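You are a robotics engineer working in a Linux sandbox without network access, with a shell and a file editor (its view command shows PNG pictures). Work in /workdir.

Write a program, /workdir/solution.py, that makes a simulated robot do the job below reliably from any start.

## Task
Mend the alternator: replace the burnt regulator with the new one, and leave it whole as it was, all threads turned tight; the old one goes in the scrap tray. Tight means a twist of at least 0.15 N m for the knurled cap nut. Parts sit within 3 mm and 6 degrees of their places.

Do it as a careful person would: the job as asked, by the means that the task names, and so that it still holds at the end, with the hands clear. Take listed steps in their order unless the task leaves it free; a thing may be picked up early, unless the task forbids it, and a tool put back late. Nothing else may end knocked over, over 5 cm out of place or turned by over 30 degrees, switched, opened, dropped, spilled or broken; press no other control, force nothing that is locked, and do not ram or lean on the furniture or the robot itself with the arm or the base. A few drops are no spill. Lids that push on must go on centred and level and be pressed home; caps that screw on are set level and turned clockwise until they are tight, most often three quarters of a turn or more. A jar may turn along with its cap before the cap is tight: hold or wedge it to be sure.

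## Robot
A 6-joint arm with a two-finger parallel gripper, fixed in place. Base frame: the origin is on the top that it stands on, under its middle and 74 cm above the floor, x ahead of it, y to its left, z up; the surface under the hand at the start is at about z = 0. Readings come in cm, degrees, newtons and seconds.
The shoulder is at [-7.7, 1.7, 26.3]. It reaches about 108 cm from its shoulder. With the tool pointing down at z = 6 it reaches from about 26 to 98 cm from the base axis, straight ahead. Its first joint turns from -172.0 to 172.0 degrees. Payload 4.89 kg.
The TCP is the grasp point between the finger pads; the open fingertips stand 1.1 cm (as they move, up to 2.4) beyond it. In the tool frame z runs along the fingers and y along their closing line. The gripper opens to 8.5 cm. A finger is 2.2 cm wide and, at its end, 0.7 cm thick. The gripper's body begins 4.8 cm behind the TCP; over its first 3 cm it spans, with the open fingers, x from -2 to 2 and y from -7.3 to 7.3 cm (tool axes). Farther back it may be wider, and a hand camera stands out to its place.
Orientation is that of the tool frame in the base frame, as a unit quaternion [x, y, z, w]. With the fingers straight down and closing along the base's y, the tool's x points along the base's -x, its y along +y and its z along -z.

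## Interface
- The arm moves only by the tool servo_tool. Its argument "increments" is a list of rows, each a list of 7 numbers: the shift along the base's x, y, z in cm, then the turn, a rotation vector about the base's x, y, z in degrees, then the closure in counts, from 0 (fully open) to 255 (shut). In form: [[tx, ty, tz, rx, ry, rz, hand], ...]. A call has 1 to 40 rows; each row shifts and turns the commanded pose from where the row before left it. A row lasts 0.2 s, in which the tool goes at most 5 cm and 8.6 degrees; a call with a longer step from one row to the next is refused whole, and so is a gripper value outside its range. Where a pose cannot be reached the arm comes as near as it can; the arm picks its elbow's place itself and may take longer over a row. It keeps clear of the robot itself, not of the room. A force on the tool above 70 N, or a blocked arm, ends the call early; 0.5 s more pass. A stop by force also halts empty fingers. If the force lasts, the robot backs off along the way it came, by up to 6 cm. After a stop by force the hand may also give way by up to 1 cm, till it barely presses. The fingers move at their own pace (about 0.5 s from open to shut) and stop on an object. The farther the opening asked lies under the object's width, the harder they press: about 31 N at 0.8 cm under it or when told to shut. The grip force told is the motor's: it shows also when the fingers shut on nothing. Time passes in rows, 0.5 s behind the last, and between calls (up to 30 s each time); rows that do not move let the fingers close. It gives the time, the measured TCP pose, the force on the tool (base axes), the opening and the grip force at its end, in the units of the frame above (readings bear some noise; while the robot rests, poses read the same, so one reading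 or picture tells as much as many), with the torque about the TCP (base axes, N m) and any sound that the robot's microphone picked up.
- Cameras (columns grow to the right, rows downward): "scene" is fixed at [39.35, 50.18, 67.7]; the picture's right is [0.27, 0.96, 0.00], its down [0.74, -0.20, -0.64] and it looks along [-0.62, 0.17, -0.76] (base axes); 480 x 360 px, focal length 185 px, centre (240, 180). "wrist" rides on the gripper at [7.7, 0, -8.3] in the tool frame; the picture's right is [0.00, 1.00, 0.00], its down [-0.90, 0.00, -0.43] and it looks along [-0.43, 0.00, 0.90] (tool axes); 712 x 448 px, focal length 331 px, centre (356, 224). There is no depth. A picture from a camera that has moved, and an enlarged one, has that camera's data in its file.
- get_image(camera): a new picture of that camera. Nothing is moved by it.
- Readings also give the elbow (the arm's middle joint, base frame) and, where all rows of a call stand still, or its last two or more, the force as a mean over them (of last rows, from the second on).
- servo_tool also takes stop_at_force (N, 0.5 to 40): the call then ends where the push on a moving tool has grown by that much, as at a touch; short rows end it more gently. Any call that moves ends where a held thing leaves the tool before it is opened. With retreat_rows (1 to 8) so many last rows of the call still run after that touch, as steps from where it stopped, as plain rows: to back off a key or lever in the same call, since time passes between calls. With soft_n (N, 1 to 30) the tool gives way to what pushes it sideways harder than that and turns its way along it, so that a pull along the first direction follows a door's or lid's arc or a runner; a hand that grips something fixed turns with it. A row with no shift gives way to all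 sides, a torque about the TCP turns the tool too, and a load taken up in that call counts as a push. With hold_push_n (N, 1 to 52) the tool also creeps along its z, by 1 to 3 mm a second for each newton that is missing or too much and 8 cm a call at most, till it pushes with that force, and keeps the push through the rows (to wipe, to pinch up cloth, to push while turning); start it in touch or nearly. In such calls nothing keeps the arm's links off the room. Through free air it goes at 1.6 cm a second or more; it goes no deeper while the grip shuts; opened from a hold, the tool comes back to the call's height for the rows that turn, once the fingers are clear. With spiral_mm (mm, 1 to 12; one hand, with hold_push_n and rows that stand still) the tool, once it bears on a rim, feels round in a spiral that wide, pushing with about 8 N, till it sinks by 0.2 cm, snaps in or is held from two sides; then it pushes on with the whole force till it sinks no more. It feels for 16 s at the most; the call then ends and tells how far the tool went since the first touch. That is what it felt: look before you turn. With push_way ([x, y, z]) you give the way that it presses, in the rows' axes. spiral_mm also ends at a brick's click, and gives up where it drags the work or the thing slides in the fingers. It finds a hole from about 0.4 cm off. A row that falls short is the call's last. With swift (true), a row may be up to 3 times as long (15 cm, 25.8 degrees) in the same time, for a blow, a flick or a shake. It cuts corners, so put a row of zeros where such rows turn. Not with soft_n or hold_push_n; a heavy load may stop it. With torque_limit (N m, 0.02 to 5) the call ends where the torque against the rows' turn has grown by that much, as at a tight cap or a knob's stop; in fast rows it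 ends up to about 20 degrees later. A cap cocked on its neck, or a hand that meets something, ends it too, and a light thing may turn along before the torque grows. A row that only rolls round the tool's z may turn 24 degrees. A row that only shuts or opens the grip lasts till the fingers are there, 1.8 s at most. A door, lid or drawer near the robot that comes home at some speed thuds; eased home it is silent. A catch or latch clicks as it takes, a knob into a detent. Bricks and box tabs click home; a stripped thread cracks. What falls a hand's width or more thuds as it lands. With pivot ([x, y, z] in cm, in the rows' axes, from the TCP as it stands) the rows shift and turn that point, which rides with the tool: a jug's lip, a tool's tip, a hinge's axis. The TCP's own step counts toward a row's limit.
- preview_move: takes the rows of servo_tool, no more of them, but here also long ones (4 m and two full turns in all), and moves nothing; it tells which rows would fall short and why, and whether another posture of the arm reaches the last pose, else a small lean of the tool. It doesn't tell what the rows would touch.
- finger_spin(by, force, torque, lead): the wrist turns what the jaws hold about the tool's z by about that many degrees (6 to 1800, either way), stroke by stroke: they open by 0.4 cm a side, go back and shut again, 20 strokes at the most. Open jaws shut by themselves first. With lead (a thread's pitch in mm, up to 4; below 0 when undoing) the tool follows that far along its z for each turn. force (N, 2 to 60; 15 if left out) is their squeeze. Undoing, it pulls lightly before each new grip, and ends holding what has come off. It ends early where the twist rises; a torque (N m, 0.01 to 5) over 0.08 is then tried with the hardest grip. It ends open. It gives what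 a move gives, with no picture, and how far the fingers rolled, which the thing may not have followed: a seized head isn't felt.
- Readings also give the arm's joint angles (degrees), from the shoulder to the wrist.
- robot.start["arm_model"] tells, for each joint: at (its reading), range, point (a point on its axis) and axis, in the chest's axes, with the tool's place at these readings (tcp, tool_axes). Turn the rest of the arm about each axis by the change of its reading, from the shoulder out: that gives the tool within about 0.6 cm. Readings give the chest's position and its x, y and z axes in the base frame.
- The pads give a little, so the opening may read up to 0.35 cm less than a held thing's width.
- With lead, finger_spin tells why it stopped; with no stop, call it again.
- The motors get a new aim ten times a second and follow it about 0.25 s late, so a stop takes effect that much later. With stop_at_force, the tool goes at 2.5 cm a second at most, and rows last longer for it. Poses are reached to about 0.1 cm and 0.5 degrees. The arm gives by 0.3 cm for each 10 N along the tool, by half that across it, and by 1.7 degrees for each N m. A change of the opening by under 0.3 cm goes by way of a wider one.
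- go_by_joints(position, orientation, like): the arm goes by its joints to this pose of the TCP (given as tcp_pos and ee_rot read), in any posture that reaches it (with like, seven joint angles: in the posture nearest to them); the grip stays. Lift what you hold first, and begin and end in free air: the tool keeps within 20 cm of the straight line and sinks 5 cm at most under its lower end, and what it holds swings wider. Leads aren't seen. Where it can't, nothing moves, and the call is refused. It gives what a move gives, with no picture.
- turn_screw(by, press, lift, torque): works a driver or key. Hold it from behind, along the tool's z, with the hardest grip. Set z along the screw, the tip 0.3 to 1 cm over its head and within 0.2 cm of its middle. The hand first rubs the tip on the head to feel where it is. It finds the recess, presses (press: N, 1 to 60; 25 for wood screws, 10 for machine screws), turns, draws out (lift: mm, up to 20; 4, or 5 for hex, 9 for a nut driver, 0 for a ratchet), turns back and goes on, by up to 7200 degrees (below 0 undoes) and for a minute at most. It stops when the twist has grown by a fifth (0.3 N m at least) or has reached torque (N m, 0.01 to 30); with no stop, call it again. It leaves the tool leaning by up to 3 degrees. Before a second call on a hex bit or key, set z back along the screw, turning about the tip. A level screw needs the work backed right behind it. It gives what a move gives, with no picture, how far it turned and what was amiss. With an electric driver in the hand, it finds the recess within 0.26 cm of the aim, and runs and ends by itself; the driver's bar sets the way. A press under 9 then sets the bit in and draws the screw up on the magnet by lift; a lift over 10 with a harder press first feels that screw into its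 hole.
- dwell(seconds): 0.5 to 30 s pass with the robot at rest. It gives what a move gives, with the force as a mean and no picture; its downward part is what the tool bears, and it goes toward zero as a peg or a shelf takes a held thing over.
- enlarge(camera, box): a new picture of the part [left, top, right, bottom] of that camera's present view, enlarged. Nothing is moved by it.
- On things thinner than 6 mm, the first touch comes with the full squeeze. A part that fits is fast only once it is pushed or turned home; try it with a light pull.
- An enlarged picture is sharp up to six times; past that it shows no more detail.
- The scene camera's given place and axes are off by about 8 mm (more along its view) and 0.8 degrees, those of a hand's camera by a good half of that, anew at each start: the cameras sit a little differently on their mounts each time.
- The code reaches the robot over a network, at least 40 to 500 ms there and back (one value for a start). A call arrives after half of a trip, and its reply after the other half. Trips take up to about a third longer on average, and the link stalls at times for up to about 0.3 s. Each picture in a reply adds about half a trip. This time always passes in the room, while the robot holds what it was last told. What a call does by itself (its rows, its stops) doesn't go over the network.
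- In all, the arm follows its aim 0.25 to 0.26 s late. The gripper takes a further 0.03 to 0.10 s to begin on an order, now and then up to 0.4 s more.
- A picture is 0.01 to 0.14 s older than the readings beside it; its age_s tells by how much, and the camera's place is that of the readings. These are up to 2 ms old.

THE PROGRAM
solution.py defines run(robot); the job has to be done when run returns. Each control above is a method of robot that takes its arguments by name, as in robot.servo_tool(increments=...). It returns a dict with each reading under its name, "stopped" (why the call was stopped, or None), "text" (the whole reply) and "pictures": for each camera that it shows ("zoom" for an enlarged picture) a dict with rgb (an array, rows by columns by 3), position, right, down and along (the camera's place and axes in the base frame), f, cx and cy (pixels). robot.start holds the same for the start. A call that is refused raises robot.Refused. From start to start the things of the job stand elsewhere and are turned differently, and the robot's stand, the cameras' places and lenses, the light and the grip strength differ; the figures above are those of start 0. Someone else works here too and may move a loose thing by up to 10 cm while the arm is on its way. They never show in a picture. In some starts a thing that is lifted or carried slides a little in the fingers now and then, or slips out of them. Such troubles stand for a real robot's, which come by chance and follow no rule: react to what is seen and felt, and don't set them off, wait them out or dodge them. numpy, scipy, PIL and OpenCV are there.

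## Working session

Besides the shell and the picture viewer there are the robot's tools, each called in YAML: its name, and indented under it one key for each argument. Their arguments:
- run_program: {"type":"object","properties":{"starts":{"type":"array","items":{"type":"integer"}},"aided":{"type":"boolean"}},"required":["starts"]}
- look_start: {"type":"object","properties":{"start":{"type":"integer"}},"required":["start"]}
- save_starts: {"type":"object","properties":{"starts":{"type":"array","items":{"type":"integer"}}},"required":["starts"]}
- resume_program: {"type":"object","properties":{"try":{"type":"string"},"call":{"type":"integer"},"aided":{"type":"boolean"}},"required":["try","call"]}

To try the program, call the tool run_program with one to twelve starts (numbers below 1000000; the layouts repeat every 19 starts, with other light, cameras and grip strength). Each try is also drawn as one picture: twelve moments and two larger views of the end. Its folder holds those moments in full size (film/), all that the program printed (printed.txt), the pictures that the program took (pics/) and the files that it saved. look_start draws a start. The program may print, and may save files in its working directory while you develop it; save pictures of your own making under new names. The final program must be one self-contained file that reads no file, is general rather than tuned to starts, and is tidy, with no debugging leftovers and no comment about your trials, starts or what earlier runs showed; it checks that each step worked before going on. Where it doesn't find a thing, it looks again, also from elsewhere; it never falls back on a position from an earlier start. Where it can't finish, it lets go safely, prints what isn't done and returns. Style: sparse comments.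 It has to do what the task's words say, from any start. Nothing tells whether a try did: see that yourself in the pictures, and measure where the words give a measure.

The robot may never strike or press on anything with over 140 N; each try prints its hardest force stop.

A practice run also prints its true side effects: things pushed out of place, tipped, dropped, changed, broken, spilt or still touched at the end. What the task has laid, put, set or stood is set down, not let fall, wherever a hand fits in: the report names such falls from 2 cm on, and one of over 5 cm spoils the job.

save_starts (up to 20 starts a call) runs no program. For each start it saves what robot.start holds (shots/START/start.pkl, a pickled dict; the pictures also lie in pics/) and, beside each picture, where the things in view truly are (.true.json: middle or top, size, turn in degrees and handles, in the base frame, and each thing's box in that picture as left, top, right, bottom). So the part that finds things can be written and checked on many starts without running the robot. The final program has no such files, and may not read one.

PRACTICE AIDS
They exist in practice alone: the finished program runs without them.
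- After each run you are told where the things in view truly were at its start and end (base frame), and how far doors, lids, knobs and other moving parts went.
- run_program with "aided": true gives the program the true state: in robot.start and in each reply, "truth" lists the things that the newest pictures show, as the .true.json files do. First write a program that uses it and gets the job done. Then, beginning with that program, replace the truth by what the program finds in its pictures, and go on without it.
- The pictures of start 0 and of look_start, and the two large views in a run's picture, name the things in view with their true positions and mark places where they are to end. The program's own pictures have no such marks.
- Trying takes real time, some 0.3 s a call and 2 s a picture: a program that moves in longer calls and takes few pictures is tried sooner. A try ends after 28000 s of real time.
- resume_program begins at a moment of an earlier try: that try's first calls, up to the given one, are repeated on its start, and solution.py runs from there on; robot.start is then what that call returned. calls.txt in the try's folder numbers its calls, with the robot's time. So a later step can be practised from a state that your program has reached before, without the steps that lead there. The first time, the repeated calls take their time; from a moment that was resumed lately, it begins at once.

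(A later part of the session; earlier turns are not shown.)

View /workdir/tmp/m.png

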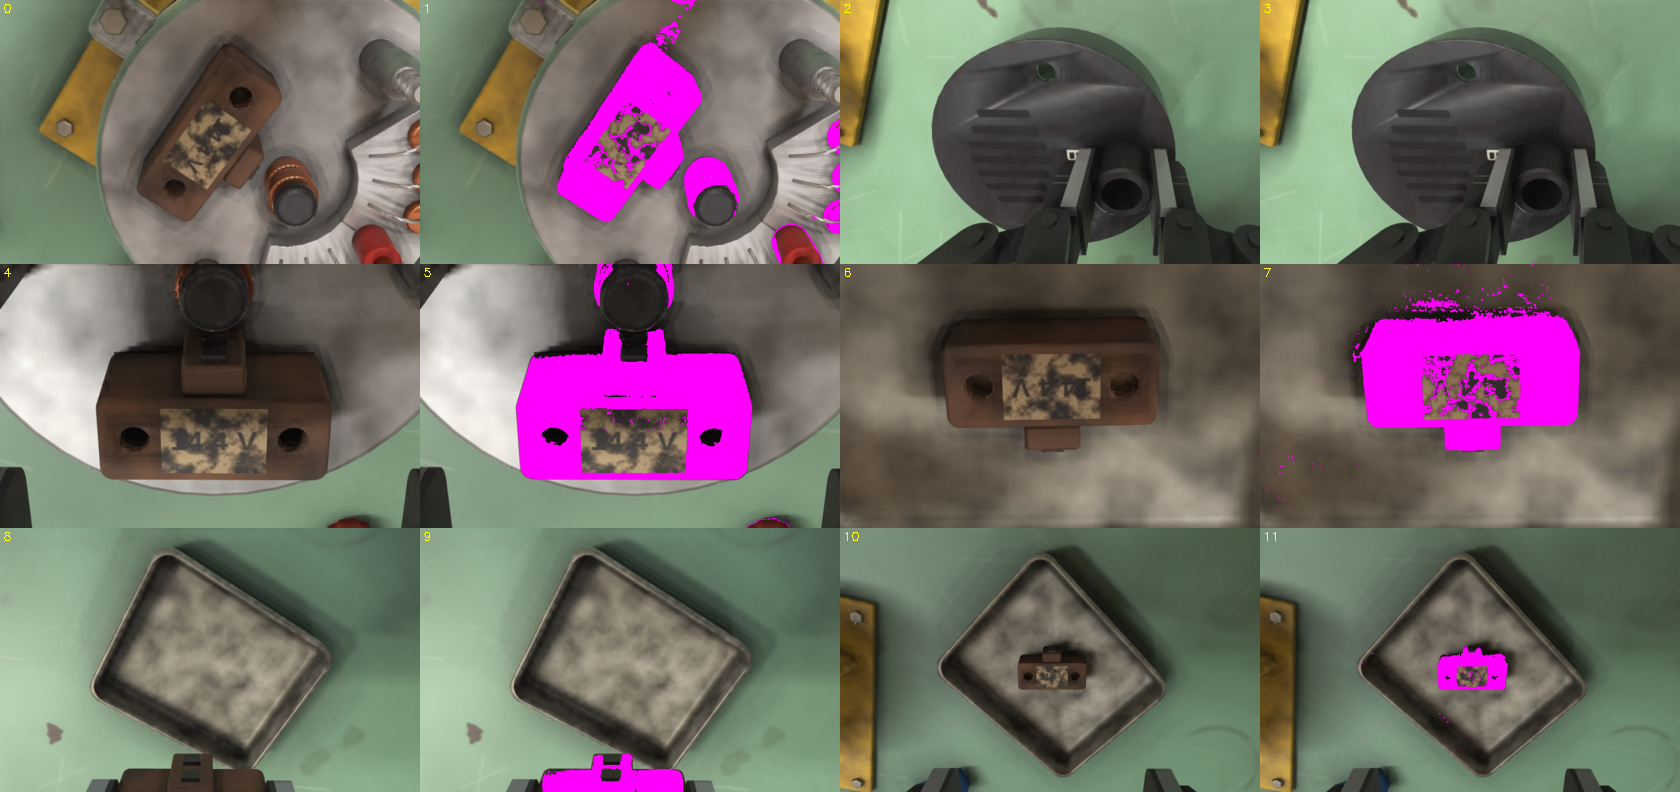

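```bash
cd /workdir && ls && wc -l src/*.py && cat src/p1.py src/p2.py
```

```text
build.py
cal_test.py
cal_test2.py
dev.py
ld.py
lib0.py
mont.py
pics
runs
shots
solution.py
src
start0
t1.py
t2.py
t3.py
t4.py
t5.py
t6.py
t7.py
tab.py
tmp
   71 src/dbg.py
  121 src/p1.py
  187 src/p2.py
  285 src/p3.py
  257 src/p4.py
   81 src/p5.py
  406 src/p6.py
   40 src/x1.py
   25 src/x2.py
 1473 total
"""Replace the burnt regulator of an alternator. Lengths in cm, angles in degrees, poses as 4x4 matrices."""
from functools import cached_property
from itertools import combinations, product
from typing import NamedTuple

import cv2
import numpy as np
from numpy.linalg import inv, norm
from scipy import ndimage
from scipy.optimize import least_squares
from scipy.spatial import cKDTree
from scipy.spatial.distance import cdist
from scipy.spatial.transform import Rotation

X, Y, Z = np.eye(3)


class Trouble(Exception):
    """A step did not work."""


class NoWay(Trouble):
    """The arm cannot get there."""


class Dropped(Trouble):
    """The held part has left the fingers."""


# ---------------------------------------------------------------- geometry

def shift(x, y, z):
    T = np.eye(4)
    T[:3, 3] = x, y, z
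    return T


def turn(rotvec):
    T = np.eye(4)
    T[:3, :3] = cv2.Rodrigues(np.radians(np.asarray(rotvec, float)))[0]
    return T


def flat(x, y, z, yaw=0.0):
    return shift(x, y, z) @ turn(yaw * Z)


def pointing_down(x, y, z, yaw):
    return flat(x, y, z, yaw) @ turn(180 * Y)


def nudge(six):
    return shift(*six[:3]) @ turn(six[3:])


def raised(T, by):
    return shift(0, 0, by) @ T


def moved_to(T, point):
    return shift(*(point - T[:3, 3])) @ T


def apply(T, points):
    return np.asarray(points, float) @ T[:3, :3].T + T[:3, 3]


def rotvec_of(T):
    return Rotation.from_matrix(T[:3, :3]).as_rotvec(degrees=True)


def blend(A, B, share):
    return moved_to(turn(share * rotvec_of(B @ inv(A))) @ A, A[:3, 3] + share * (B[:3, 3] - A[:3, 3]))


def gap(A, B):
    return norm(A[:3, 3] - B[:3, 3])


def unit(v):
    return v / np.maximum(norm(v, axis=-1, keepdims=True), 1e-9)


def bearing(v):
    return np.degrees(np.arctan2(v[1], v[0]))


def heading(angle):
    return np.array([np.cos(np.radians(angle)), np.sin(np.radians(angle))])


def wrap(angle):
    return (angle + 180) % 360 - 180


def between(a, b):
    return np.degrees(np.arctan2(norm(np.cross(a, b)), np.dot(a, b)))


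def swing(a, b):
    """The shortest turn that takes direction a to direction b."""
    axis = np.cross(a, b)
    return turn(between(a, b) * (unit(axis) if norm(axis) > 1e-8 else X))


def tilt_of(T):
    return between(T[:3, 2], Z)


def ring(radius, z, centre=(0, 0), n=72):
    return np.c_[centre + radius * heading(np.arange(n) * 360 / n).T, np.full(n, z)]


def corners(xs, ys, zs):
    return np.array(list(product(xs, ys, zs)), float)


def rounded(half_x, half_y, radius, z):
    arc = ring(radius, z, n=24) @ turn(7.5 * Z)[:3, :3]
    return arc + np.sign(arc) * [half_x - radius, half_y - radius, 0]


# ---------------------------------------------------------------- the arm

FULL_OPENING = 8.5
ROLL_LIMIT = 171
MAX_ROWS = 40


def fingertip(opening):
    """How far the fingertips stand beyond the TCP."""
    return np.sqrt(5.715 ** 2 - (opening / 2 - 0.55) ** 2) - 3.29


def hand_boxes(opening):
    h, tip = opening / 2, fingertip(opening)
    one_side = [corners((-1.1, 1.1), (h, h + 0.7), (tip - 3.75, tip)),
                corners((-0.8, 0.8), (h + 0.7, h + 1.45), (tip - 4, tip - 1.3)),
                np.r_[corners((-1.4, 1.4), (h + 0.5, h + 2.2), (tip - 3.9,)),
                      corners((-2, 2), (h - 0.1, h + 2.2), (tip - 4.6,)),
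                      corners((-2, 2), (0.4, 3), (-6,))],
                np.r_[corners((-1.4, 1.4), (h + 1.5, h + 3.6), (tip - 4.2,)),
                      corners((-1.4, 1.4), (2, h / 2 + 5.6), (-6,))]]
    return one_side + [box * [1, -1, 1] for box in one_side] + [corners((-2.2, 2.2), (-3.8, 3.8), (-6, -4.8))]


class Grasp(NamedTuple):
    """The tool's pose in a part's frame. A proper grasp is one that the part can be fitted with."""
    tool: np.ndarray
    width: float
    proper: bool
    flaw: float = 0


class Arm:
    def __init__(self, robot):
        self.robot = robot
        self.reading = robot.start
        self.aim = self.pose
        self.samples = 1
        self.opening_asked = FULL_OPENING
        model = robot.start["arm_model"]
        points, axes = np.array(model["point"]), np.array(model["axis"])
        self.foot = points[0, :2] + robot.start["chest position"][:2]
        self.hand_length = (model["tcp"] - points[5]) @ axes[6]
        wrist = model["tcp"] - self.hand_length * axes[6]
        self.side_step = (wrist - points[0]) @ axes[1]
        self.wrist_length = (points[4] - wrist) @ axes[5]

    @property
    def pose(self):
        T = shift(*self.reading["tcp_pos"])
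        T[:3, :3] = Rotation.from_quat(self.reading["ee_rot"]).as_matrix()
        return T

    @property
    def opening(self):
        return self.reading["gripper_width"]

    def wrist(self, T):
        """The wrist's centre, the shoulder's axis and the tool's x at no roll."""
        centre = T[:3, 3] - self.hand_length * T[:3, 2]
        out = centre[:2] - self.foot
        pan = bearing(out) - np.degrees(np.arcsin(min(1, self.side_step / norm(out))))
        across = np.r_[heading(pan + 90), 0]
        return centre, across, unit(np.cross(across, T[:3, 2]))

    def roll(self, T):
        back = self.wrist(T)[2]
        return np.degrees(np.arctan2(-back @ T[:3, 1], back @ T[:3, 0]))

    def rolled(self, T, roll):
        return T @ turn((roll - self.roll(T)) * Z)

    def radius(self, T):
        return norm(self.wrist(T)[0][:2] - self.foot)

    def in_range(self, T):
        return abs(self.roll(T)) < ROLL_LIMIT and 29 < self.radius(T) < 90

    def reaches(self, *poses):
        if not all(map(self.in_range, poses)):
            return False
        way = [self.aim]
        for T in poses:
            way += self.arc(way[-1], T, np.linspace(0.25, 1, 4))
        try:
            return not self.robot.preview_move(increments=self.rows(way[1:])).get("would fall short")
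        except self.robot.Refused:
            return False

    def balls(self, T, opening):
        """The hand and the wrist as rows of x, y, z and radius."""
        h, tip = opening / 2, fingertip(opening)
        side = np.array([[0.7, h + 0.35, tip - 0.4, 0.45], [-0.7, h + 0.35, tip - 0.4, 0.45],
                         [0.5, h + 0.7, tip - 2, 0.75], [-0.5, h + 0.7, tip - 2, 0.75],
                         [0, h + 1.4, tip - 5, 1.8], [0, h / 2 + 3.3, -6, 2.1]])
        body = np.array([[0, 0, -8.5, 3.8], [0, 0, -13, 4.2], [0, 0, -18, 4.6], [8, 0, -9.2, 2.7], [5, 0, -12, 2]])
        hand = np.r_[side, side * [1, -1, 1, 1], body]
        centre, across, back = self.wrist(T)
        knuckle = centre + self.wrist_length * back
        joints = [centre, knuckle, knuckle - across * self.side_step / 2, knuckle - across * self.side_step]
        return np.r_[np.c_[apply(T, hand[:, :3]), hand[:, 3]], np.c_[joints, np.full(4, 6.5)]]

    def arc(self, A, B, shares):
        """Poses from A to B that go round the base and keep the wrist's roll in range."""
        a, b = A[:2, 3] - self.foot, B[:2, 3] - self.foot
        roll_a, roll_b = self.roll(A), self.roll(B)
        poses = []
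        for s in shares:
            xy = self.foot + (norm(a) + s * (norm(b) - norm(a))) * heading(bearing(a) + s * wrap(bearing(b) - bearing(a)))
            leaning = swing(A[:3, 2], (1 - s) * A[:3, 2] + s * B[:3, 2]) @ A
            T = moved_to(leaning, np.r_[xy, (1 - s) * A[2, 3] + s * B[2, 3]])
            poses.append(self.rolled(T, roll_a + s * (roll_b - roll_a)))
        return poses

    def rows(self, poses):
        closure = float(np.clip(255 * (1 - self.opening_asked / FULL_OPENING), 0, 255))
        return [[*(B[:3, 3] - A[:3, 3]).tolist(), *rotvec_of(B @ inv(A)).tolist(), closure]
                for A, B in zip([self.aim] + poses, poses)]

    def send(self, poses, **options):
        """Runs one row a pose. Tells whether the tool got to the last one."""
        holding = self.opening_asked == 0 and self.opening > 0.5
        self.reading = self.robot.servo_tool(increments=self.rows(poses), **options)
        stopped = self.reading["stopped"] or ""
        arrived = not stopped and "out of reach" not in self.reading["text"]
        if arrived:
            self.aim = poses[-1]
            if not options and norm(self.reading["wrist_force"]) < 2.5:
                # The commanded pose is not reported; the readings scatter about it.
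                self.samples += 1
                self.aim = blend(self.aim, self.pose, max(1 / self.samples, 0.2))
        elif "row's line" in stopped:
            nearest = min([self.aim] + poses, key=lambda T: gap(T, self.pose))
            way = unit(poses[-1][:3, 3] - self.aim[:3, 3])
            self.aim = shift(*way * ((self.pose - nearest)[:3, 3] @ way)) @ nearest
        else:
            self.aim, self.samples = self.pose, 1
        if gap(self.aim, self.pose) > 0.6:
            self.aim, self.samples = self.pose, 1
        if "left the tool" in stopped or (holding and self.opening < 0.5):
            raise Dropped("a part slipped out of the fingers")
        return arrived

    def follow(self, way, step=3.0, **options):
        """Goes through these poses, setting off and arriving gently."""
        way = [self.aim] + list(way)
        lengths = [max(gap(A, B) / step, norm(rotvec_of(B @ inv(A))) / 8, 1e-6) for A, B in zip(way, way[1:])]
        marks = np.r_[0, np.cumsum(lengths)]
        paces = np.ones(int(np.ceil(marks[-1])))
        if marks[-1] * step > 1 and step > 1:
            paces = np.r_[0.3, 0.65, paces[1:], 0.7, 0.35]
        places = np.interp(np.cumsum(paces) / paces.sum() * marks[-1], marks, np.arange(len(way)))
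        legs = np.minimum(places.astype(int), len(way) - 2)
        poses = [blend(way[i], way[i + 1], s - i) for i, s in zip(legs, places)]
        return all(self.send(poses[i:i + MAX_ROWS], **options) for i in range(0, len(poses), MAX_ROWS))

    def move(self, T, step=3.0):
        return self.follow([T], step)

    def feel(self, T, force, step=0.12):
        """Creeps toward T. Tells whether something was touched on the way."""
        return not self.follow([T], step, stop_at_force=force)

    def settle(self, T):
        """Goes to T and takes out what the motors leave of the sideways error."""
        self.move(T, 1.5)
        for _ in range(2):
            miss = (T - self.pose)[:2, 3]
            if norm(miss) < 0.06:
                break
            self.move(shift(*0.6 * miss, 0) @ self.aim)

    def grip(self, opening):
        self.opening_asked = opening
        self.reading = self.robot.servo_tool(increments=[[0.0] * 6 + self.rows([self.aim])[0][6:]])

    def spin(self, **how):
        self.reading = self.robot.finger_spin(**how)
        self.aim, self.samples = self.pose, 1
        self.opening_asked = 0 if self.reading["grip_force"] > 3 else self.opening
        return self.reading["stopped"] or ""

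    def force(self):
        self.reading = self.robot.dwell(seconds=0.6)
        return np.array(self.reading.get("mean force", self.reading["wrist_force"]))
```

```bash
cd /workdir && cat src/p3.py
```

```text
# ---------------------------------------------------------------- pictures

BENCH_TINT = np.array([0.82, 1.0, 0.81], np.float32)


def camera_pose(picture):
    T = shift(*picture["position"])
    T[:3, :3] = Rotation.from_matrix(np.c_[picture["right"], picture["down"], picture["along"]]).as_matrix()
    return T


def white_balance(picture):
    """Gains that give the bench's paint its own tint, whatever the camera's cast."""
    rgb = picture["rgb"].reshape(-1, 3).astype(np.float32)
    tint = rgb / np.maximum(rgb[:, 1:2], 1)
    green = (rgb[:, 1] > 40) & (tint[:, [0, 2]].max(1) < 0.96) & (tint.min(1) > 0.6)
    return BENCH_TINT / np.median(tint[green], axis=0) if green.mean() > 0.02 else np.ones(3, np.float32)


def fill(image, pixels, value=1):
    hull = cv2.convexHull(np.round(np.clip(pixels, -1e4, 1e4) * 16).astype(np.int32))
    cv2.fillConvexPoly(image, hull, value, shift=4)


class View:
    def __init__(self, picture, pose, gains, tool=None, opening=None):
        self.pose, self.tool, self.opening = pose, tool, opening
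        self.f = picture["f"]
        self.centre = np.array([picture["cx"], picture["cy"]]) - 0.5
        rgb = cv2.GaussianBlur(picture["rgb"].astype(np.float32), (0, 0), 0.7) * gains
        self.r, self.g, self.b = cv2.split(rgb)
        self.size = np.array(self.r.shape[::-1])
        self.masks = {}

    @property
    def eye(self):
        return self.pose[:3, 3]

    def project(self, points):
        q = (points - self.eye) @ self.pose[:3, :3]
        return q[..., :2] / np.maximum(q[..., 2:], 0.1) * self.f + self.centre

    def scale(self, point):
        """Pixels to a cm at this point."""
        return self.f / max((point - self.eye) @ self.pose[:3, 2], 1)

    def ray(self, pixel):
        return unit(self.pose[:3, :3] @ np.r_[(pixel - self.centre) / self.f, 1])

    def at_height(self, pixel, z):
        ray = self.ray(pixel)
        return self.eye + ray * (z - self.eye[2]) / min(ray[2], -1e-3)

    def sample(self, image, pixels):
        at = [pixels[..., 1], pixels[..., 0]]
        return ndimage.map_coordinates(np.asarray(image, np.float32), at, order=1)

    def share(self, image, points):
        """The mean of an image over those of the points that are in sight."""
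        pixels = self.project(points)
        return self.sample(image * self.open, pixels).sum() / max(self.sample(self.open, pixels).sum(), 1)

    def in_sight(self, points):
        return self.sample(self.open, self.project(points)).mean()

    @cached_property
    def open(self):
        """The pixels that the hand does not cover."""
        hand = np.zeros(self.r.shape, np.uint8)
        if self.tool is not None:
            for box in hand_boxes(self.opening):
                fill(hand, self.project(apply(self.tool, box)))
            hand = cv2.dilate(hand, np.ones((3, 3), np.uint8), iterations=round(self.f / 110))
        return hand == 0

    def level(self, name):
        """An image that is higher inside a thing of this colour than around it."""
        r, g, b = self.r, self.g, self.b
        return {"red": lambda: r - np.maximum(g, b), "blue": lambda: b - (r + g) / 2, "brown": lambda: 2 * (r - g),
                "white": lambda: r, "dark": lambda: -(r + g + b) / 3, "grey": lambda: 2 * (r - g),
                "yellow": lambda: g - b}[name]()

    def mask(self, name):
        if name not in self.masks:
            r, g, b = self.r, self.g, self.b
            rules = {
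                "red": lambda: (r > 1.45 * np.maximum(g, b)) & (r - g > 22) & (abs(g - b) < 0.3 * (r - g)),
                "blue": lambda: (b > 1.4 * r) & (b > 1.15 * g) & (b - r > 15),
                "brown": lambda: (r > 1.21 * g) & (r < 1.75 * g) & (r - g > 5) & (g > b - 2) & (g - b < r - g),
                "yellow": lambda: (r > 1.1 * g) & (g > 1.5 * b) & (r < 1.7 * g) & (r > 40),
                "bench": lambda: (r < 0.94 * g) & (b < 0.93 * g) & (r > 0.68 * g) & (b > 0.66 * g) & (g > 28),
                "grey": lambda: (r > 0.93 * g) & (r < 1.25 * g + 3) & (b > 0.72 * g - 3) & (b < 1.3 * g + 3)}
            self.masks[name] = rules[name]() & self.open
        return self.masks[name]

    def blobs(self, colour, bridge=1):
        """The outlines of the patches of this colour, each with its middle and area."""
        mask = cv2.morphologyEx(self.mask(colour).astype(np.uint8), cv2.MORPH_OPEN, np.ones((2, 2), np.uint8), anchor=(0, 0))
        mask &= self.mask(colour)
        labels, _ = ndimage.label(cv2.dilate(mask, np.ones((3, 3), np.uint8), iterations=bridge))
        found = []
        for n, box in enumerate(ndimage.find_objects(labels), 1):
            rows, columns = np.nonzero((labels[box] == n) & self.mask(colour)[box])
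            if len(rows) >= 10:
                hull = cv2.convexHull(np.c_[columns + box[1].start, rows + box[0].start].astype(np.float32))
                m = cv2.moments(hull)
                if m["m00"] > 0:
                    area = m["m00"] + cv2.arcLength(hull, True) / 2
                    found.append((hull[:, 0], np.array([m["m10"], m["m01"]]) / m["m00"], area))
        return found

    def true_area(self, area, point):
        """The cross-section of a thing at this point that covers so many pixels."""
        return area / self.scale(point) ** 2 * (unit(point - self.eye) @ self.pose[:3, 2])


class Outline:
    """A convex piece of a part: a solid, or a mark that shows from the side it faces."""

    def __init__(self, points, colour, facing=None, weight=1.0):
        self.points, self.colour, self.facing, self.weight = points, colour, facing, weight

    def shows(self, view, T, least=0.25):
        if self.facing is None:
            return True
        return unit(view.eye - apply(T, self.points.mean(0))) @ T[:3, :3] @ self.facing > least

    def rim(self, view, T):
        """Points spread round the outline as this view has it, and their outward normals in the picture."""
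        pixels = view.project(apply(T, self.points))
        order = cv2.convexHull(pixels.astype(np.float32), returnPoints=False)[:, 0]
        order = np.r_[order, order[0]]
        sides = np.diff(pixels[order], axis=0)
        marks = np.r_[0, np.cumsum(norm(sides, axis=1))]
        count = int(np.clip(marks[-1] / 3, 16, 200))
        at = (np.arange(count) + 0.5) / count * marks[-1]
        points = np.stack([np.interp(at, marks, self.points[order, k]) for k in range(3)], 1)
        along = unit(sides[np.searchsorted(marks, at) - 1])
        return points, along[:, ::-1] * [1, -1]


def match_edges(view, outlines, T, reach):
    """Seeks each outline's edge within reach. Gives model points, normals, edge pixels and weights."""
    span = max(reach * view.scale(T[:3, 3]), 2.5)
    offsets = np.arange(-np.ceil(span) - 1, np.ceil(span) + 1.1, 0.5)
    solids = {o: cv2.convexHull(view.project(apply(T, o.points)).astype(np.float32))
              for o in outlines if o.facing is None}
    matches = []
    for outline in outlines:
        if not outline.weight or not outline.shows(view, T):
            continue
        points, normals = outline.rim(view, T)
        pixels = view.project(apply(T, points))
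        keep = view.sample(view.open, pixels) > 0.99
        for other, hull in solids.items():
            if outline in solids and other is not outline:
                keep &= [cv2.pointPolygonTest(hull, p, True) < -1 for p in pixels.tolist()]
        points, normals, pixels = points[keep], normals[keep], pixels[keep]
        lines = pixels[:, None] + offsets[:, None] * normals[:, None]
        profile, clear = view.sample(view.level(outline.colour), lines), view.sample(view.open, lines) > 0.99
        fall = (profile[:, :-2] - profile[:, 2:]) * (clear[:, :-2] & clear[:, 2:])
        best = 1 + np.argmax((fall * np.exp(-0.5 * (offsets[1:-1] / span) ** 2))[:, 1:-1], axis=1)
        before, peak, after = (fall[np.arange(len(best)), best + k] for k in (-1, 0, 1))
        fine = np.clip(0.25 * (after - before) / np.maximum(2 * peak - before - after, 1e-3), -0.5, 0.5)
        edges = pixels + (offsets[best + 1] + fine)[:, None] * normals
        matches.append((points, normals, edges, outline.weight * np.clip(peak / 3 - 0.4, 0, 1)))
    return [np.concatenate(column) for column in zip(*matches)]


def edge_misses(view, T, match):
    """How far the edges lie from the model, in units of what is normal for a good fit."""
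    points, normals, edges, _ = match
    return ((view.project(apply(T, points)) - edges) * normals).sum(1) / (0.3 + 0.02 * view.scale(T[:3, 3]))


def softened(misses):
    return np.sign(misses) * np.sqrt(np.log1p(misses ** 2))


def fit_edges(views, outlines, T, slack, pivot=None, reach=0.5):
    """Refines a pose. slack tells how far it may be off, along and about the pivot's axes.
    Gives the pose and the share of the outline that was found where it belongs."""
    pivot = shift(*T[:3, 3]) if pivot is None else pivot
    rest = inv(pivot) @ T

    def posed(x):
        return pivot @ nudge(x * slack) @ rest

    def cost(x):
        return np.concatenate([x * 2] + [softened(edge_misses(v, posed(x), m) / blur) * m[3] * np.sqrt(blur)
                                         for v, m in zip(views, matches)])

    x = np.zeros(6)
    for span in np.geomspace(reach, 0.08, 4):
        blur = max(1, span / 0.1)
        matches = [match_edges(v, outlines, posed(x), span) for v in views]
        x = least_squares(cost, x, max_nfev=15).x
    good = np.concatenate([(abs(edge_misses(v, posed(x), m)) < 2.2) & (m[3] > 0.2) for v, m in zip(views, matches)])
    return posed(x), good.sum() / max(len(good), 25)


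class Eyes:
    def __init__(self, robot, arm):
        self.robot, self.arm = robot, arm
        first = robot.start["pictures"]
        self.mount = inv(arm.pose) @ camera_pose(first["wrist"])
        self.gains = {name: white_balance(first[name]) for name in ("scene", "wrist")}
        self.plain = {name: View(first[name], camera_pose(first[name]), self.gains[name]) for name in self.gains}

    def picture(self, camera, pose, points):
        """A picture, enlarged about these points if there are any."""
        if points is not None:
            plain = self.plain[camera]
            plain.pose = pose
            pixels = plain.project(points)
            half = np.clip((np.ptp(pixels, axis=0) / plain.size).max(), 0.25, 1) * plain.size / 2
            middle = np.clip((pixels.min(0) + pixels.max(0)) / 2, half, plain.size - half)
            if half[0] < 0.45 * plain.size[0]:
                box = np.round(np.r_[middle - half, middle + half]).astype(int).tolist()
                return self.robot.enlarge(camera=camera, box=box)["pictures"]["zoom"]
        return self.robot.get_image(camera=camera)["pictures"][camera]

    def scene(self, points=None):
        pose = self.plain["scene"].pose
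        return View(self.picture("scene", pose, points), pose, self.gains["scene"])

    def look(self, points=None, balance=False):
        tool = self.arm.pose
        picture = self.picture("wrist", tool @ self.mount, points)
        if balance:
            self.gains["wrist"] = white_balance(picture)
        return View(picture, tool @ self.mount, self.gains["wrist"], tool, self.arm.opening)

    def aim_at(self, point, yaw, height, slant):
        """A pose of the tool, pointing down, from which the camera sees this point at such a slant."""
        T = pointing_down(0, 0, height, yaw)
        camera = T @ self.mount
        sight = np.r_[np.tan(np.radians(slant)) * heading(yaw), -1]
        spot = camera[:3, 3] + sight * (point[2] - camera[2, 3]) / sight[2]
        return shift(*(point - spot)[:2], 0) @ T

    def calibrate(self, views, site, outlines, places):
        """Finds the camera's true place on the hand together with the pose of a fixed site,
        from views of things that stand at known places of that site."""
        mount = self.mount

        def posed(x):
            self.mount = mount @ nudge(x[:6])
            for view in views:
                view.pose = view.tool @ self.mount
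            return site @ flat(x[6], x[7], 0, x[8])

        def rough(x):
            T = posed(x)
            return np.concatenate([x[:6] * 2] + [view.project(apply(T @ place, middle)) - pixel
                                                 for view, place, pixel in sightings])

        def fine(x):
            T = posed(x)
            return np.concatenate([x[:6] * 4] + [softened(edge_misses(view, T @ place, m) / 2) * m[3]
                                                 for (view, place, _), m in zip(sightings, matches)])

        points = outlines[0].points
        middle = (points.min(0) + points.max(0)) / 2
        sightings = []
        for view, place in product(views, places):
            point = apply(site @ place, middle)
            if view.in_sight(apply(site @ place, points * [1.6, 1.6, 1])) > 0.97:
                sightings += [(view, place, pixel) for _, pixel, area in view.blobs(outlines[0].colour)
                              if norm(view.at_height(pixel, point[2]) - point) < 3.5 and 2.8 < view.true_area(area, point) < 7.5]
        if len(sightings) < 7:
            raise Trouble("the cap nuts were not seen from enough sides")
        x = least_squares(rough, np.zeros(9), loss="soft_l1", f_scale=2).x
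        for reach in (0.4, 0.2):
            T = posed(x)
            matches = [match_edges(view, outlines, T @ place, reach) for view, place, _ in sightings]
            x = least_squares(fine, x, max_nfev=20).x
        T = posed(x)
        misses = np.concatenate([edge_misses(view, T @ place, m) for (view, place, _), m in zip(sightings, matches)])
        if np.median(abs(misses)) > 1.5:
            self.mount = mount
            raise Trouble("the views of the cap nuts do not agree")
        return T
```

```bash
cd /workdir && cat src/p4.py
```

```text
# ---------------------------------------------------------------- the parts

# The alternator's frame: x along its studs, y toward the B+ tube, z up from the bench.
STUDS = (-4.2, 4.2)
TUBE = (0, 3.1)
BODY_RADIUS, BODY_TOP, COVER_TOP, THREAD_START = 5.6, 11.0, 14.1, 14.7
REGULATOR_SEAT = shift(0, -2.9, BODY_TOP)
COVER_SEAT = shift(0, 0, BODY_TOP)
NUT_SEATS = [shift(x, 0, COVER_TOP) for x in STUDS]
TRAY_FLOOR, PLATE_TOP = 0.4, 0.6

RESTING = np.array([1, 1, 0, 0, 0, 15])
ANYHOW = np.array([1, 1, 1, 20, 20, 20])
ON_THREAD = np.array([0, 0, 1, 0, 0, 0])


class Part:
    """A loose thing. Its frame lies under its middle; pose is where it was last known."""
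    round = False
    least_support, least_agreement = 0.6, 0
    twins = [np.eye(4)]
    flips = [np.eye(4)]
    ups = [(0, Z)]
    pinches = []

    def __init__(self, name, colour, outlines, handle=None, width=None, yaws=()):
        self.name, self.colour, self.outlines = name, colour, outlines
        self.grasps = [Grasp(pointing_down(*handle, yaw), width, proper=True) for yaw in yaws]
        self.hull = np.concatenate([o.points for o in outlines if o.facing is None])
        self.middle = (outlines[0].points.min(0) + outlines[0].points.max(0)) / 2
        self.radius = norm(self.hull[:, :2], axis=1).max()
        skin = np.linspace(self.hull, np.roll(self.hull, 1, axis=0), 14).reshape(-1, 3)
        self.skin = skin[np.unique(np.round(skin / 0.7), axis=0, return_index=True)[1]]
        self.pose = None

    @property
    def centre(self):
        return apply(self.pose, self.middle)

    def surroundings(self, T):
        return apply(T, self.hull + 1.2 * unit(self.hull - self.middle))

    def turned(self, T, turns):
        return [T @ shift(*self.middle) @ R @ shift(*-self.middle) for R in turns]

    def resting(self, up):
        """The part over the origin with this direction of it upward."""
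        T = swing(up, Z) @ shift(*-self.middle)
        return raised(T, -apply(T, self.hull)[:, 2].min())

    def agreement(self, view, T):
        return 1

    def confirm(self, views, guesses, slack=RESTING):
        """The best fit from these guesses, if it is a good one."""
        best, best_merit = None, 0
        for guess in guesses:
            spins = self.round and tilt_of(guess) < 5
            T, support = fit_edges(views, self.outlines, guess, slack * [1, 1, 1, 1, 1, not spins],
                                   shift(*apply(guess, self.middle)))
            agreement = np.mean([self.agreement(view, T) for view in views])
            seen = max(view.in_sight(apply(T, self.hull)) for view in views)
            if support > self.least_support and agreement > self.least_agreement and seen > 0.6:
                if support + agreement > best_merit:
                    best, best_merit = T, support + agreement
        return best

    def sightings(self, view, floor):
        """The poses at which this view shows such a part upright. floor tells the height under a pixel."""
        fits = [self.confirm([view], self.turned(T, self.twins)) for T in self.guesses(view, floor)]
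        return [T for T in fits if T is not None]

    def traces(self, view, floor):
        """Points at which such a part may lie in some other way."""
        return []

    def solve(self, views, point):
        """The pose of a part that lies anyhow near this point, from views of several sides."""
        space = point + np.mgrid[-7:7:0.2, -7:7:0.2, -4:7:0.2].reshape(3, -1).T
        spot = space[sum(v.sample(self.landmark_map(v, v.scale(point)), v.project(space)) for v in views).argmax()]
        turns = self.attitudes()

        def placed(points):
            return spot + (points - self.landmark) @ turns.transpose(0, 2, 1)

        guesses = []
        for R in turns[np.argsort(-sum(self.likeness(view, placed) for view in views))[:300]]:
            T = shift(*spot - R @ self.landmark)
            T[:3, :3] = R
            if all((tilt_of(inv(U) @ T) if self.round else norm(rotvec_of(inv(U) @ T))) > 15 for U in guesses):
                guesses += self.turned(T, self.flips)
        return self.confirm(views, guesses[:5 * len(self.flips)], ANYHOW)


class SmallPart(Part):
    least_agreement = 0.72

    @property
    def landmark(self):
        return self.middle

    def patches(self, view, floor):
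        for _, pixel, area in view.blobs(self.colour, bridge=round(view.f / 160)):
            point = view.at_height(pixel, floor(view, pixel) + self.middle[2])
            yield point, view.true_area(area, point) / self.area

    def traces(self, view, floor):
        return [point for point, size in self.patches(view, floor) if 0.4 < size < 4]

    def guesses(self, view, floor):
        for point, size in self.patches(view, floor):
            if 0.55 < size < 2:
                poses = [flat(*point, yaw) @ shift(*-self.middle) for yaw in range(0, 1 if self.round else 180, 10)]
                best = max(poses, key=lambda T: self.agreement(view, T))
                if self.agreement(view, best) > 0.4:
                    yield best

    def agreement(self, view, T):
        """How well the pixels of the part's colour agree with the part at this pose, from 0 to 1."""
        drawn, near = np.zeros((2, *view.r.shape), np.uint8)
        for outline in self.outlines:
            if outline.shows(view, T, least=0):
                fill(drawn, view.project(apply(T, outline.points)), int(outline.colour in (self.colour, "dark")))
        fill(near, view.project(apply(T, self.middle + 1.4 * (self.hull - self.middle))))
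        seen, drawn = view.mask(self.colour) & (near > 0), view.open & (drawn > 0)
        return (seen & drawn).sum() / max((seen | drawn).sum(), 1)

    def silhouette(self, view):
        mask = cv2.morphologyEx(view.mask(self.colour).astype(np.uint8), cv2.MORPH_CLOSE, np.ones((7, 7), np.uint8))
        return ndimage.binary_fill_holes(mask)

    def landmark_map(self, view, scale):
        return cv2.GaussianBlur(self.silhouette(view).astype(np.float32), (0, 0), 0.5 * self.radius * scale)

    def attitudes(self):
        return Rotation.random(8000, random_state=0).as_matrix()

    def likeness(self, view, placed):
        outside = ndimage.distance_transform_edt(~self.silhouette(view) & view.open)
        return -np.sqrt(view.sample(outside, view.project(placed(self.skin)))).mean(1)

    def pinches_along(self, axis, width):
        """Makeshift grasps that close along this axis, from all round it."""
        frames = [shift(*self.middle) @ swing(Y, axis) @ turn(angle * Y) @ turn(yaw * Z)
                  for angle, yaw in product(range(0, 360, 18), (0, 180))]
        return [Grasp(T @ shift(0, 0, bite - fingertip(width)), width, proper=False, flaw=2 * (0.55 - bite))
                for T, bite in product(frames, (0.55, 0.2))]


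class Nut(SmallPart):
    round = True
    area = 4.3
    flips = [np.eye(4), turn(180 * X)]
    ups = [(0, Z)] + [(1, side) for side in ring(1, 0, n=24)] + [(2, -Z)]

    def __init__(self):
        outlines = [Outline(np.r_[ring(1.06, 0), ring(1.06, 1.47), ring(0.95, 1.6)], "red"),
                    Outline(ring(0.9, 0), "yellow", -Z)]
        super().__init__("cap nut", "red", outlines, (0, 0, 2.65), 2.2, range(0, 360, 30))
        self.pinches = [grasp for axis in ring(1, 0, n=24)[:12] for grasp in self.pinches_along(axis, 2.2)]
        self.pinches += self.pinches_along(Z, 1.6)


class Regulator(SmallPart):
    area = 10
    twins = [np.eye(4), turn(180 * Z)]
    flips = twins + [turn(180 * X), turn(180 * Y)]
    ups = [(0, Z), (1, Y), (2, -Z), (2, X), (2, -X)]

    def __init__(self, name, colour, scorched):
        layers = ((0.06, 0), (0, 0.06), (0, 2.14), (0.06, 2.2))
        outlines = [Outline(np.concatenate([rounded(2.19 - c, 0.9 - c, 0.25 - c, z) for c, z in layers]), colour),
                    Outline(corners((-0.59, 0.59), (0.8, 1.44), (0.09, 2.08)), colour),
                    Outline(corners((-1, 1), (-0.7, 0.7), (2.2,)), "white", Z, weight=not scorched)]
        outlines += [Outline(ring(0.285, 2.2, (x, 0), 24), "dark", Z) for x in (-1.5, 1.5)]
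        super().__init__(name, colour, outlines, (0, 0, 2.6), 4.4, (90, -90))
        self.pinches = self.pinches_along(X, 4.4) + self.pinches_along(Z, 2.2)
        if scorched:
            self.least_agreement = 0.55


class WidePart(Part):
    def patches(self, view, yaws):
        """Poses on the bench at which the part's top covers a grey patch with none around it."""
        cell, top = 0.4, 2 * self.middle[2]
        axis = np.arange(-50, 50, cell)
        ground = np.dstack(np.meshgrid(axis + view.eye[0], axis + view.eye[1], top))
        pixels = view.project(ground)
        grey, bench = (view.sample(view.mask(name), pixels) for name in ("grey", "bench"))
        scores = []
        for yaw in yaws:
            inside = np.zeros((51, 51), np.uint8)
            fill(inside, apply(turn(yaw * Z), self.hull)[:, :2] / cell + 25)
            around = cv2.dilate(inside, cv2.getStructuringElement(cv2.MORPH_ELLIPSE, (9, 9))) - inside
            inside, around = inside / inside.sum(), around / around.sum()
            scores.append(cv2.filter2D(grey, -1, inside - around / 2) + cv2.filter2D(bench, -1, around / 2) - 0.5)
        best = np.max(scores, axis=0)
        peaks = np.argwhere((best == ndimage.maximum_filter(best, 21)) & (best > 0.4))
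        return [flat(*ground[i, j, :2], 0, yaws[np.argmax([s[i, j] for s in scores])]) for i, j in peaks[:12]]


class Tray(WidePart):
    least_support = 0.74

    def __init__(self):
        rim = rounded(6, 5, 1, 2.8)
        outlines = [Outline(np.r_[rounded(6, 5, 1, 0), rim], "grey", weight=0), Outline(rim, "grey", Z)]
        super().__init__("scrap tray", "grey", outlines)

    def guesses(self, view, floor):
        return [fit_edges([view], self.outlines, T, RESTING, reach=1)[0] for T in self.patches(view, range(0, 180, 10))]


class Cover(WidePart):
    least_agreement = 0.33
    landmark = np.array([*TUBE, 5.3])
    lettering = ring(0.35, 3.1, (-0.2, 0.9), 12)

    def __init__(self):
        outlines = [Outline(np.r_[ring(5.49, 0), ring(5.48, 2.98), ring(5.37, 3.1)], "dark"),
                    Outline(np.r_[ring(1.2, 3.1, TUBE), ring(1.2, 5.1, TUBE), ring(1.03, 5.3, TUBE)], "dark"),
                    Outline(ring(0.787, 5.3, TUBE), "dark", Z, weight=1.5)]
        super().__init__("cover", "grey", outlines, (*TUBE, 5.75), 2.4, (0, 180))
        self.pinches = [Grasp(pointing_down(*TUBE, 4.4, yaw) @ turn(lean * Y) @ shift(0, 0, -1.8), 2.4, proper=False)
                        for yaw, lean in product(range(0, 360, 30), (-25, 0, 25))]

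    def agreement(self, view, T):
        """How much darker the tube's bore is than its lip."""
        lip, bore = (np.median(view.sample(view.g, view.project(apply(T, ring(r, 5.3, TUBE, 24))))) for r in (0.95, 0.6))
        return (lip - bore) / (lip + 5)

    def guesses(self, view, floor):
        for T in self.patches(view, [0]):
            T = fit_edges([view], self.outlines[:1], T, RESTING * [1, 1, 1, 1, 1, 0], reach=1)[0]
            yield max((T @ turn(yaw * Z) for yaw in range(0, 360, 4)), key=lambda U: self.agreement(view, U))

    def traces(self, view, floor):
        return [T[:3, 3] + 3 * Z for T in [self.pose] + self.patches(view, [0])]

    def landmark_map(self, view, scale):
        """High where a dark disc of the bore's size has a lighter lip on every side."""
        light = cv2.GaussianBlur(np.log(view.g + 8), (0, 0), 0.08 * scale)
        steps = [ndimage.shift(light, scale * way, order=0, mode="nearest")
                 - ndimage.shift(light, 0.5 * scale * way, order=0, mode="nearest") for way in ring(1, 0, n=12)[:, :2]]
        return np.clip(steps, -0.5, 0.5).mean(0) * view.open

    def attitudes(self):
        turns = Rotation.random(60000, random_state=0).as_matrix()
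        return turns[turns[:, 2, 2] > 0.55]

    def likeness(self, view, placed):
        light = np.log(view.g + 8)
        inside, outside = (view.sample(light, view.project(placed(ring(r, 3.1, n=32)))) for r in (5.1, 5.85))
        letters = view.sample(light, view.project(placed(self.lettering))).max(1) - np.median(inside, axis=1)
        return np.clip(outside - inside, 0, 0.6).mean(1) + 0.1 * np.clip(letters, 0, 1)
```

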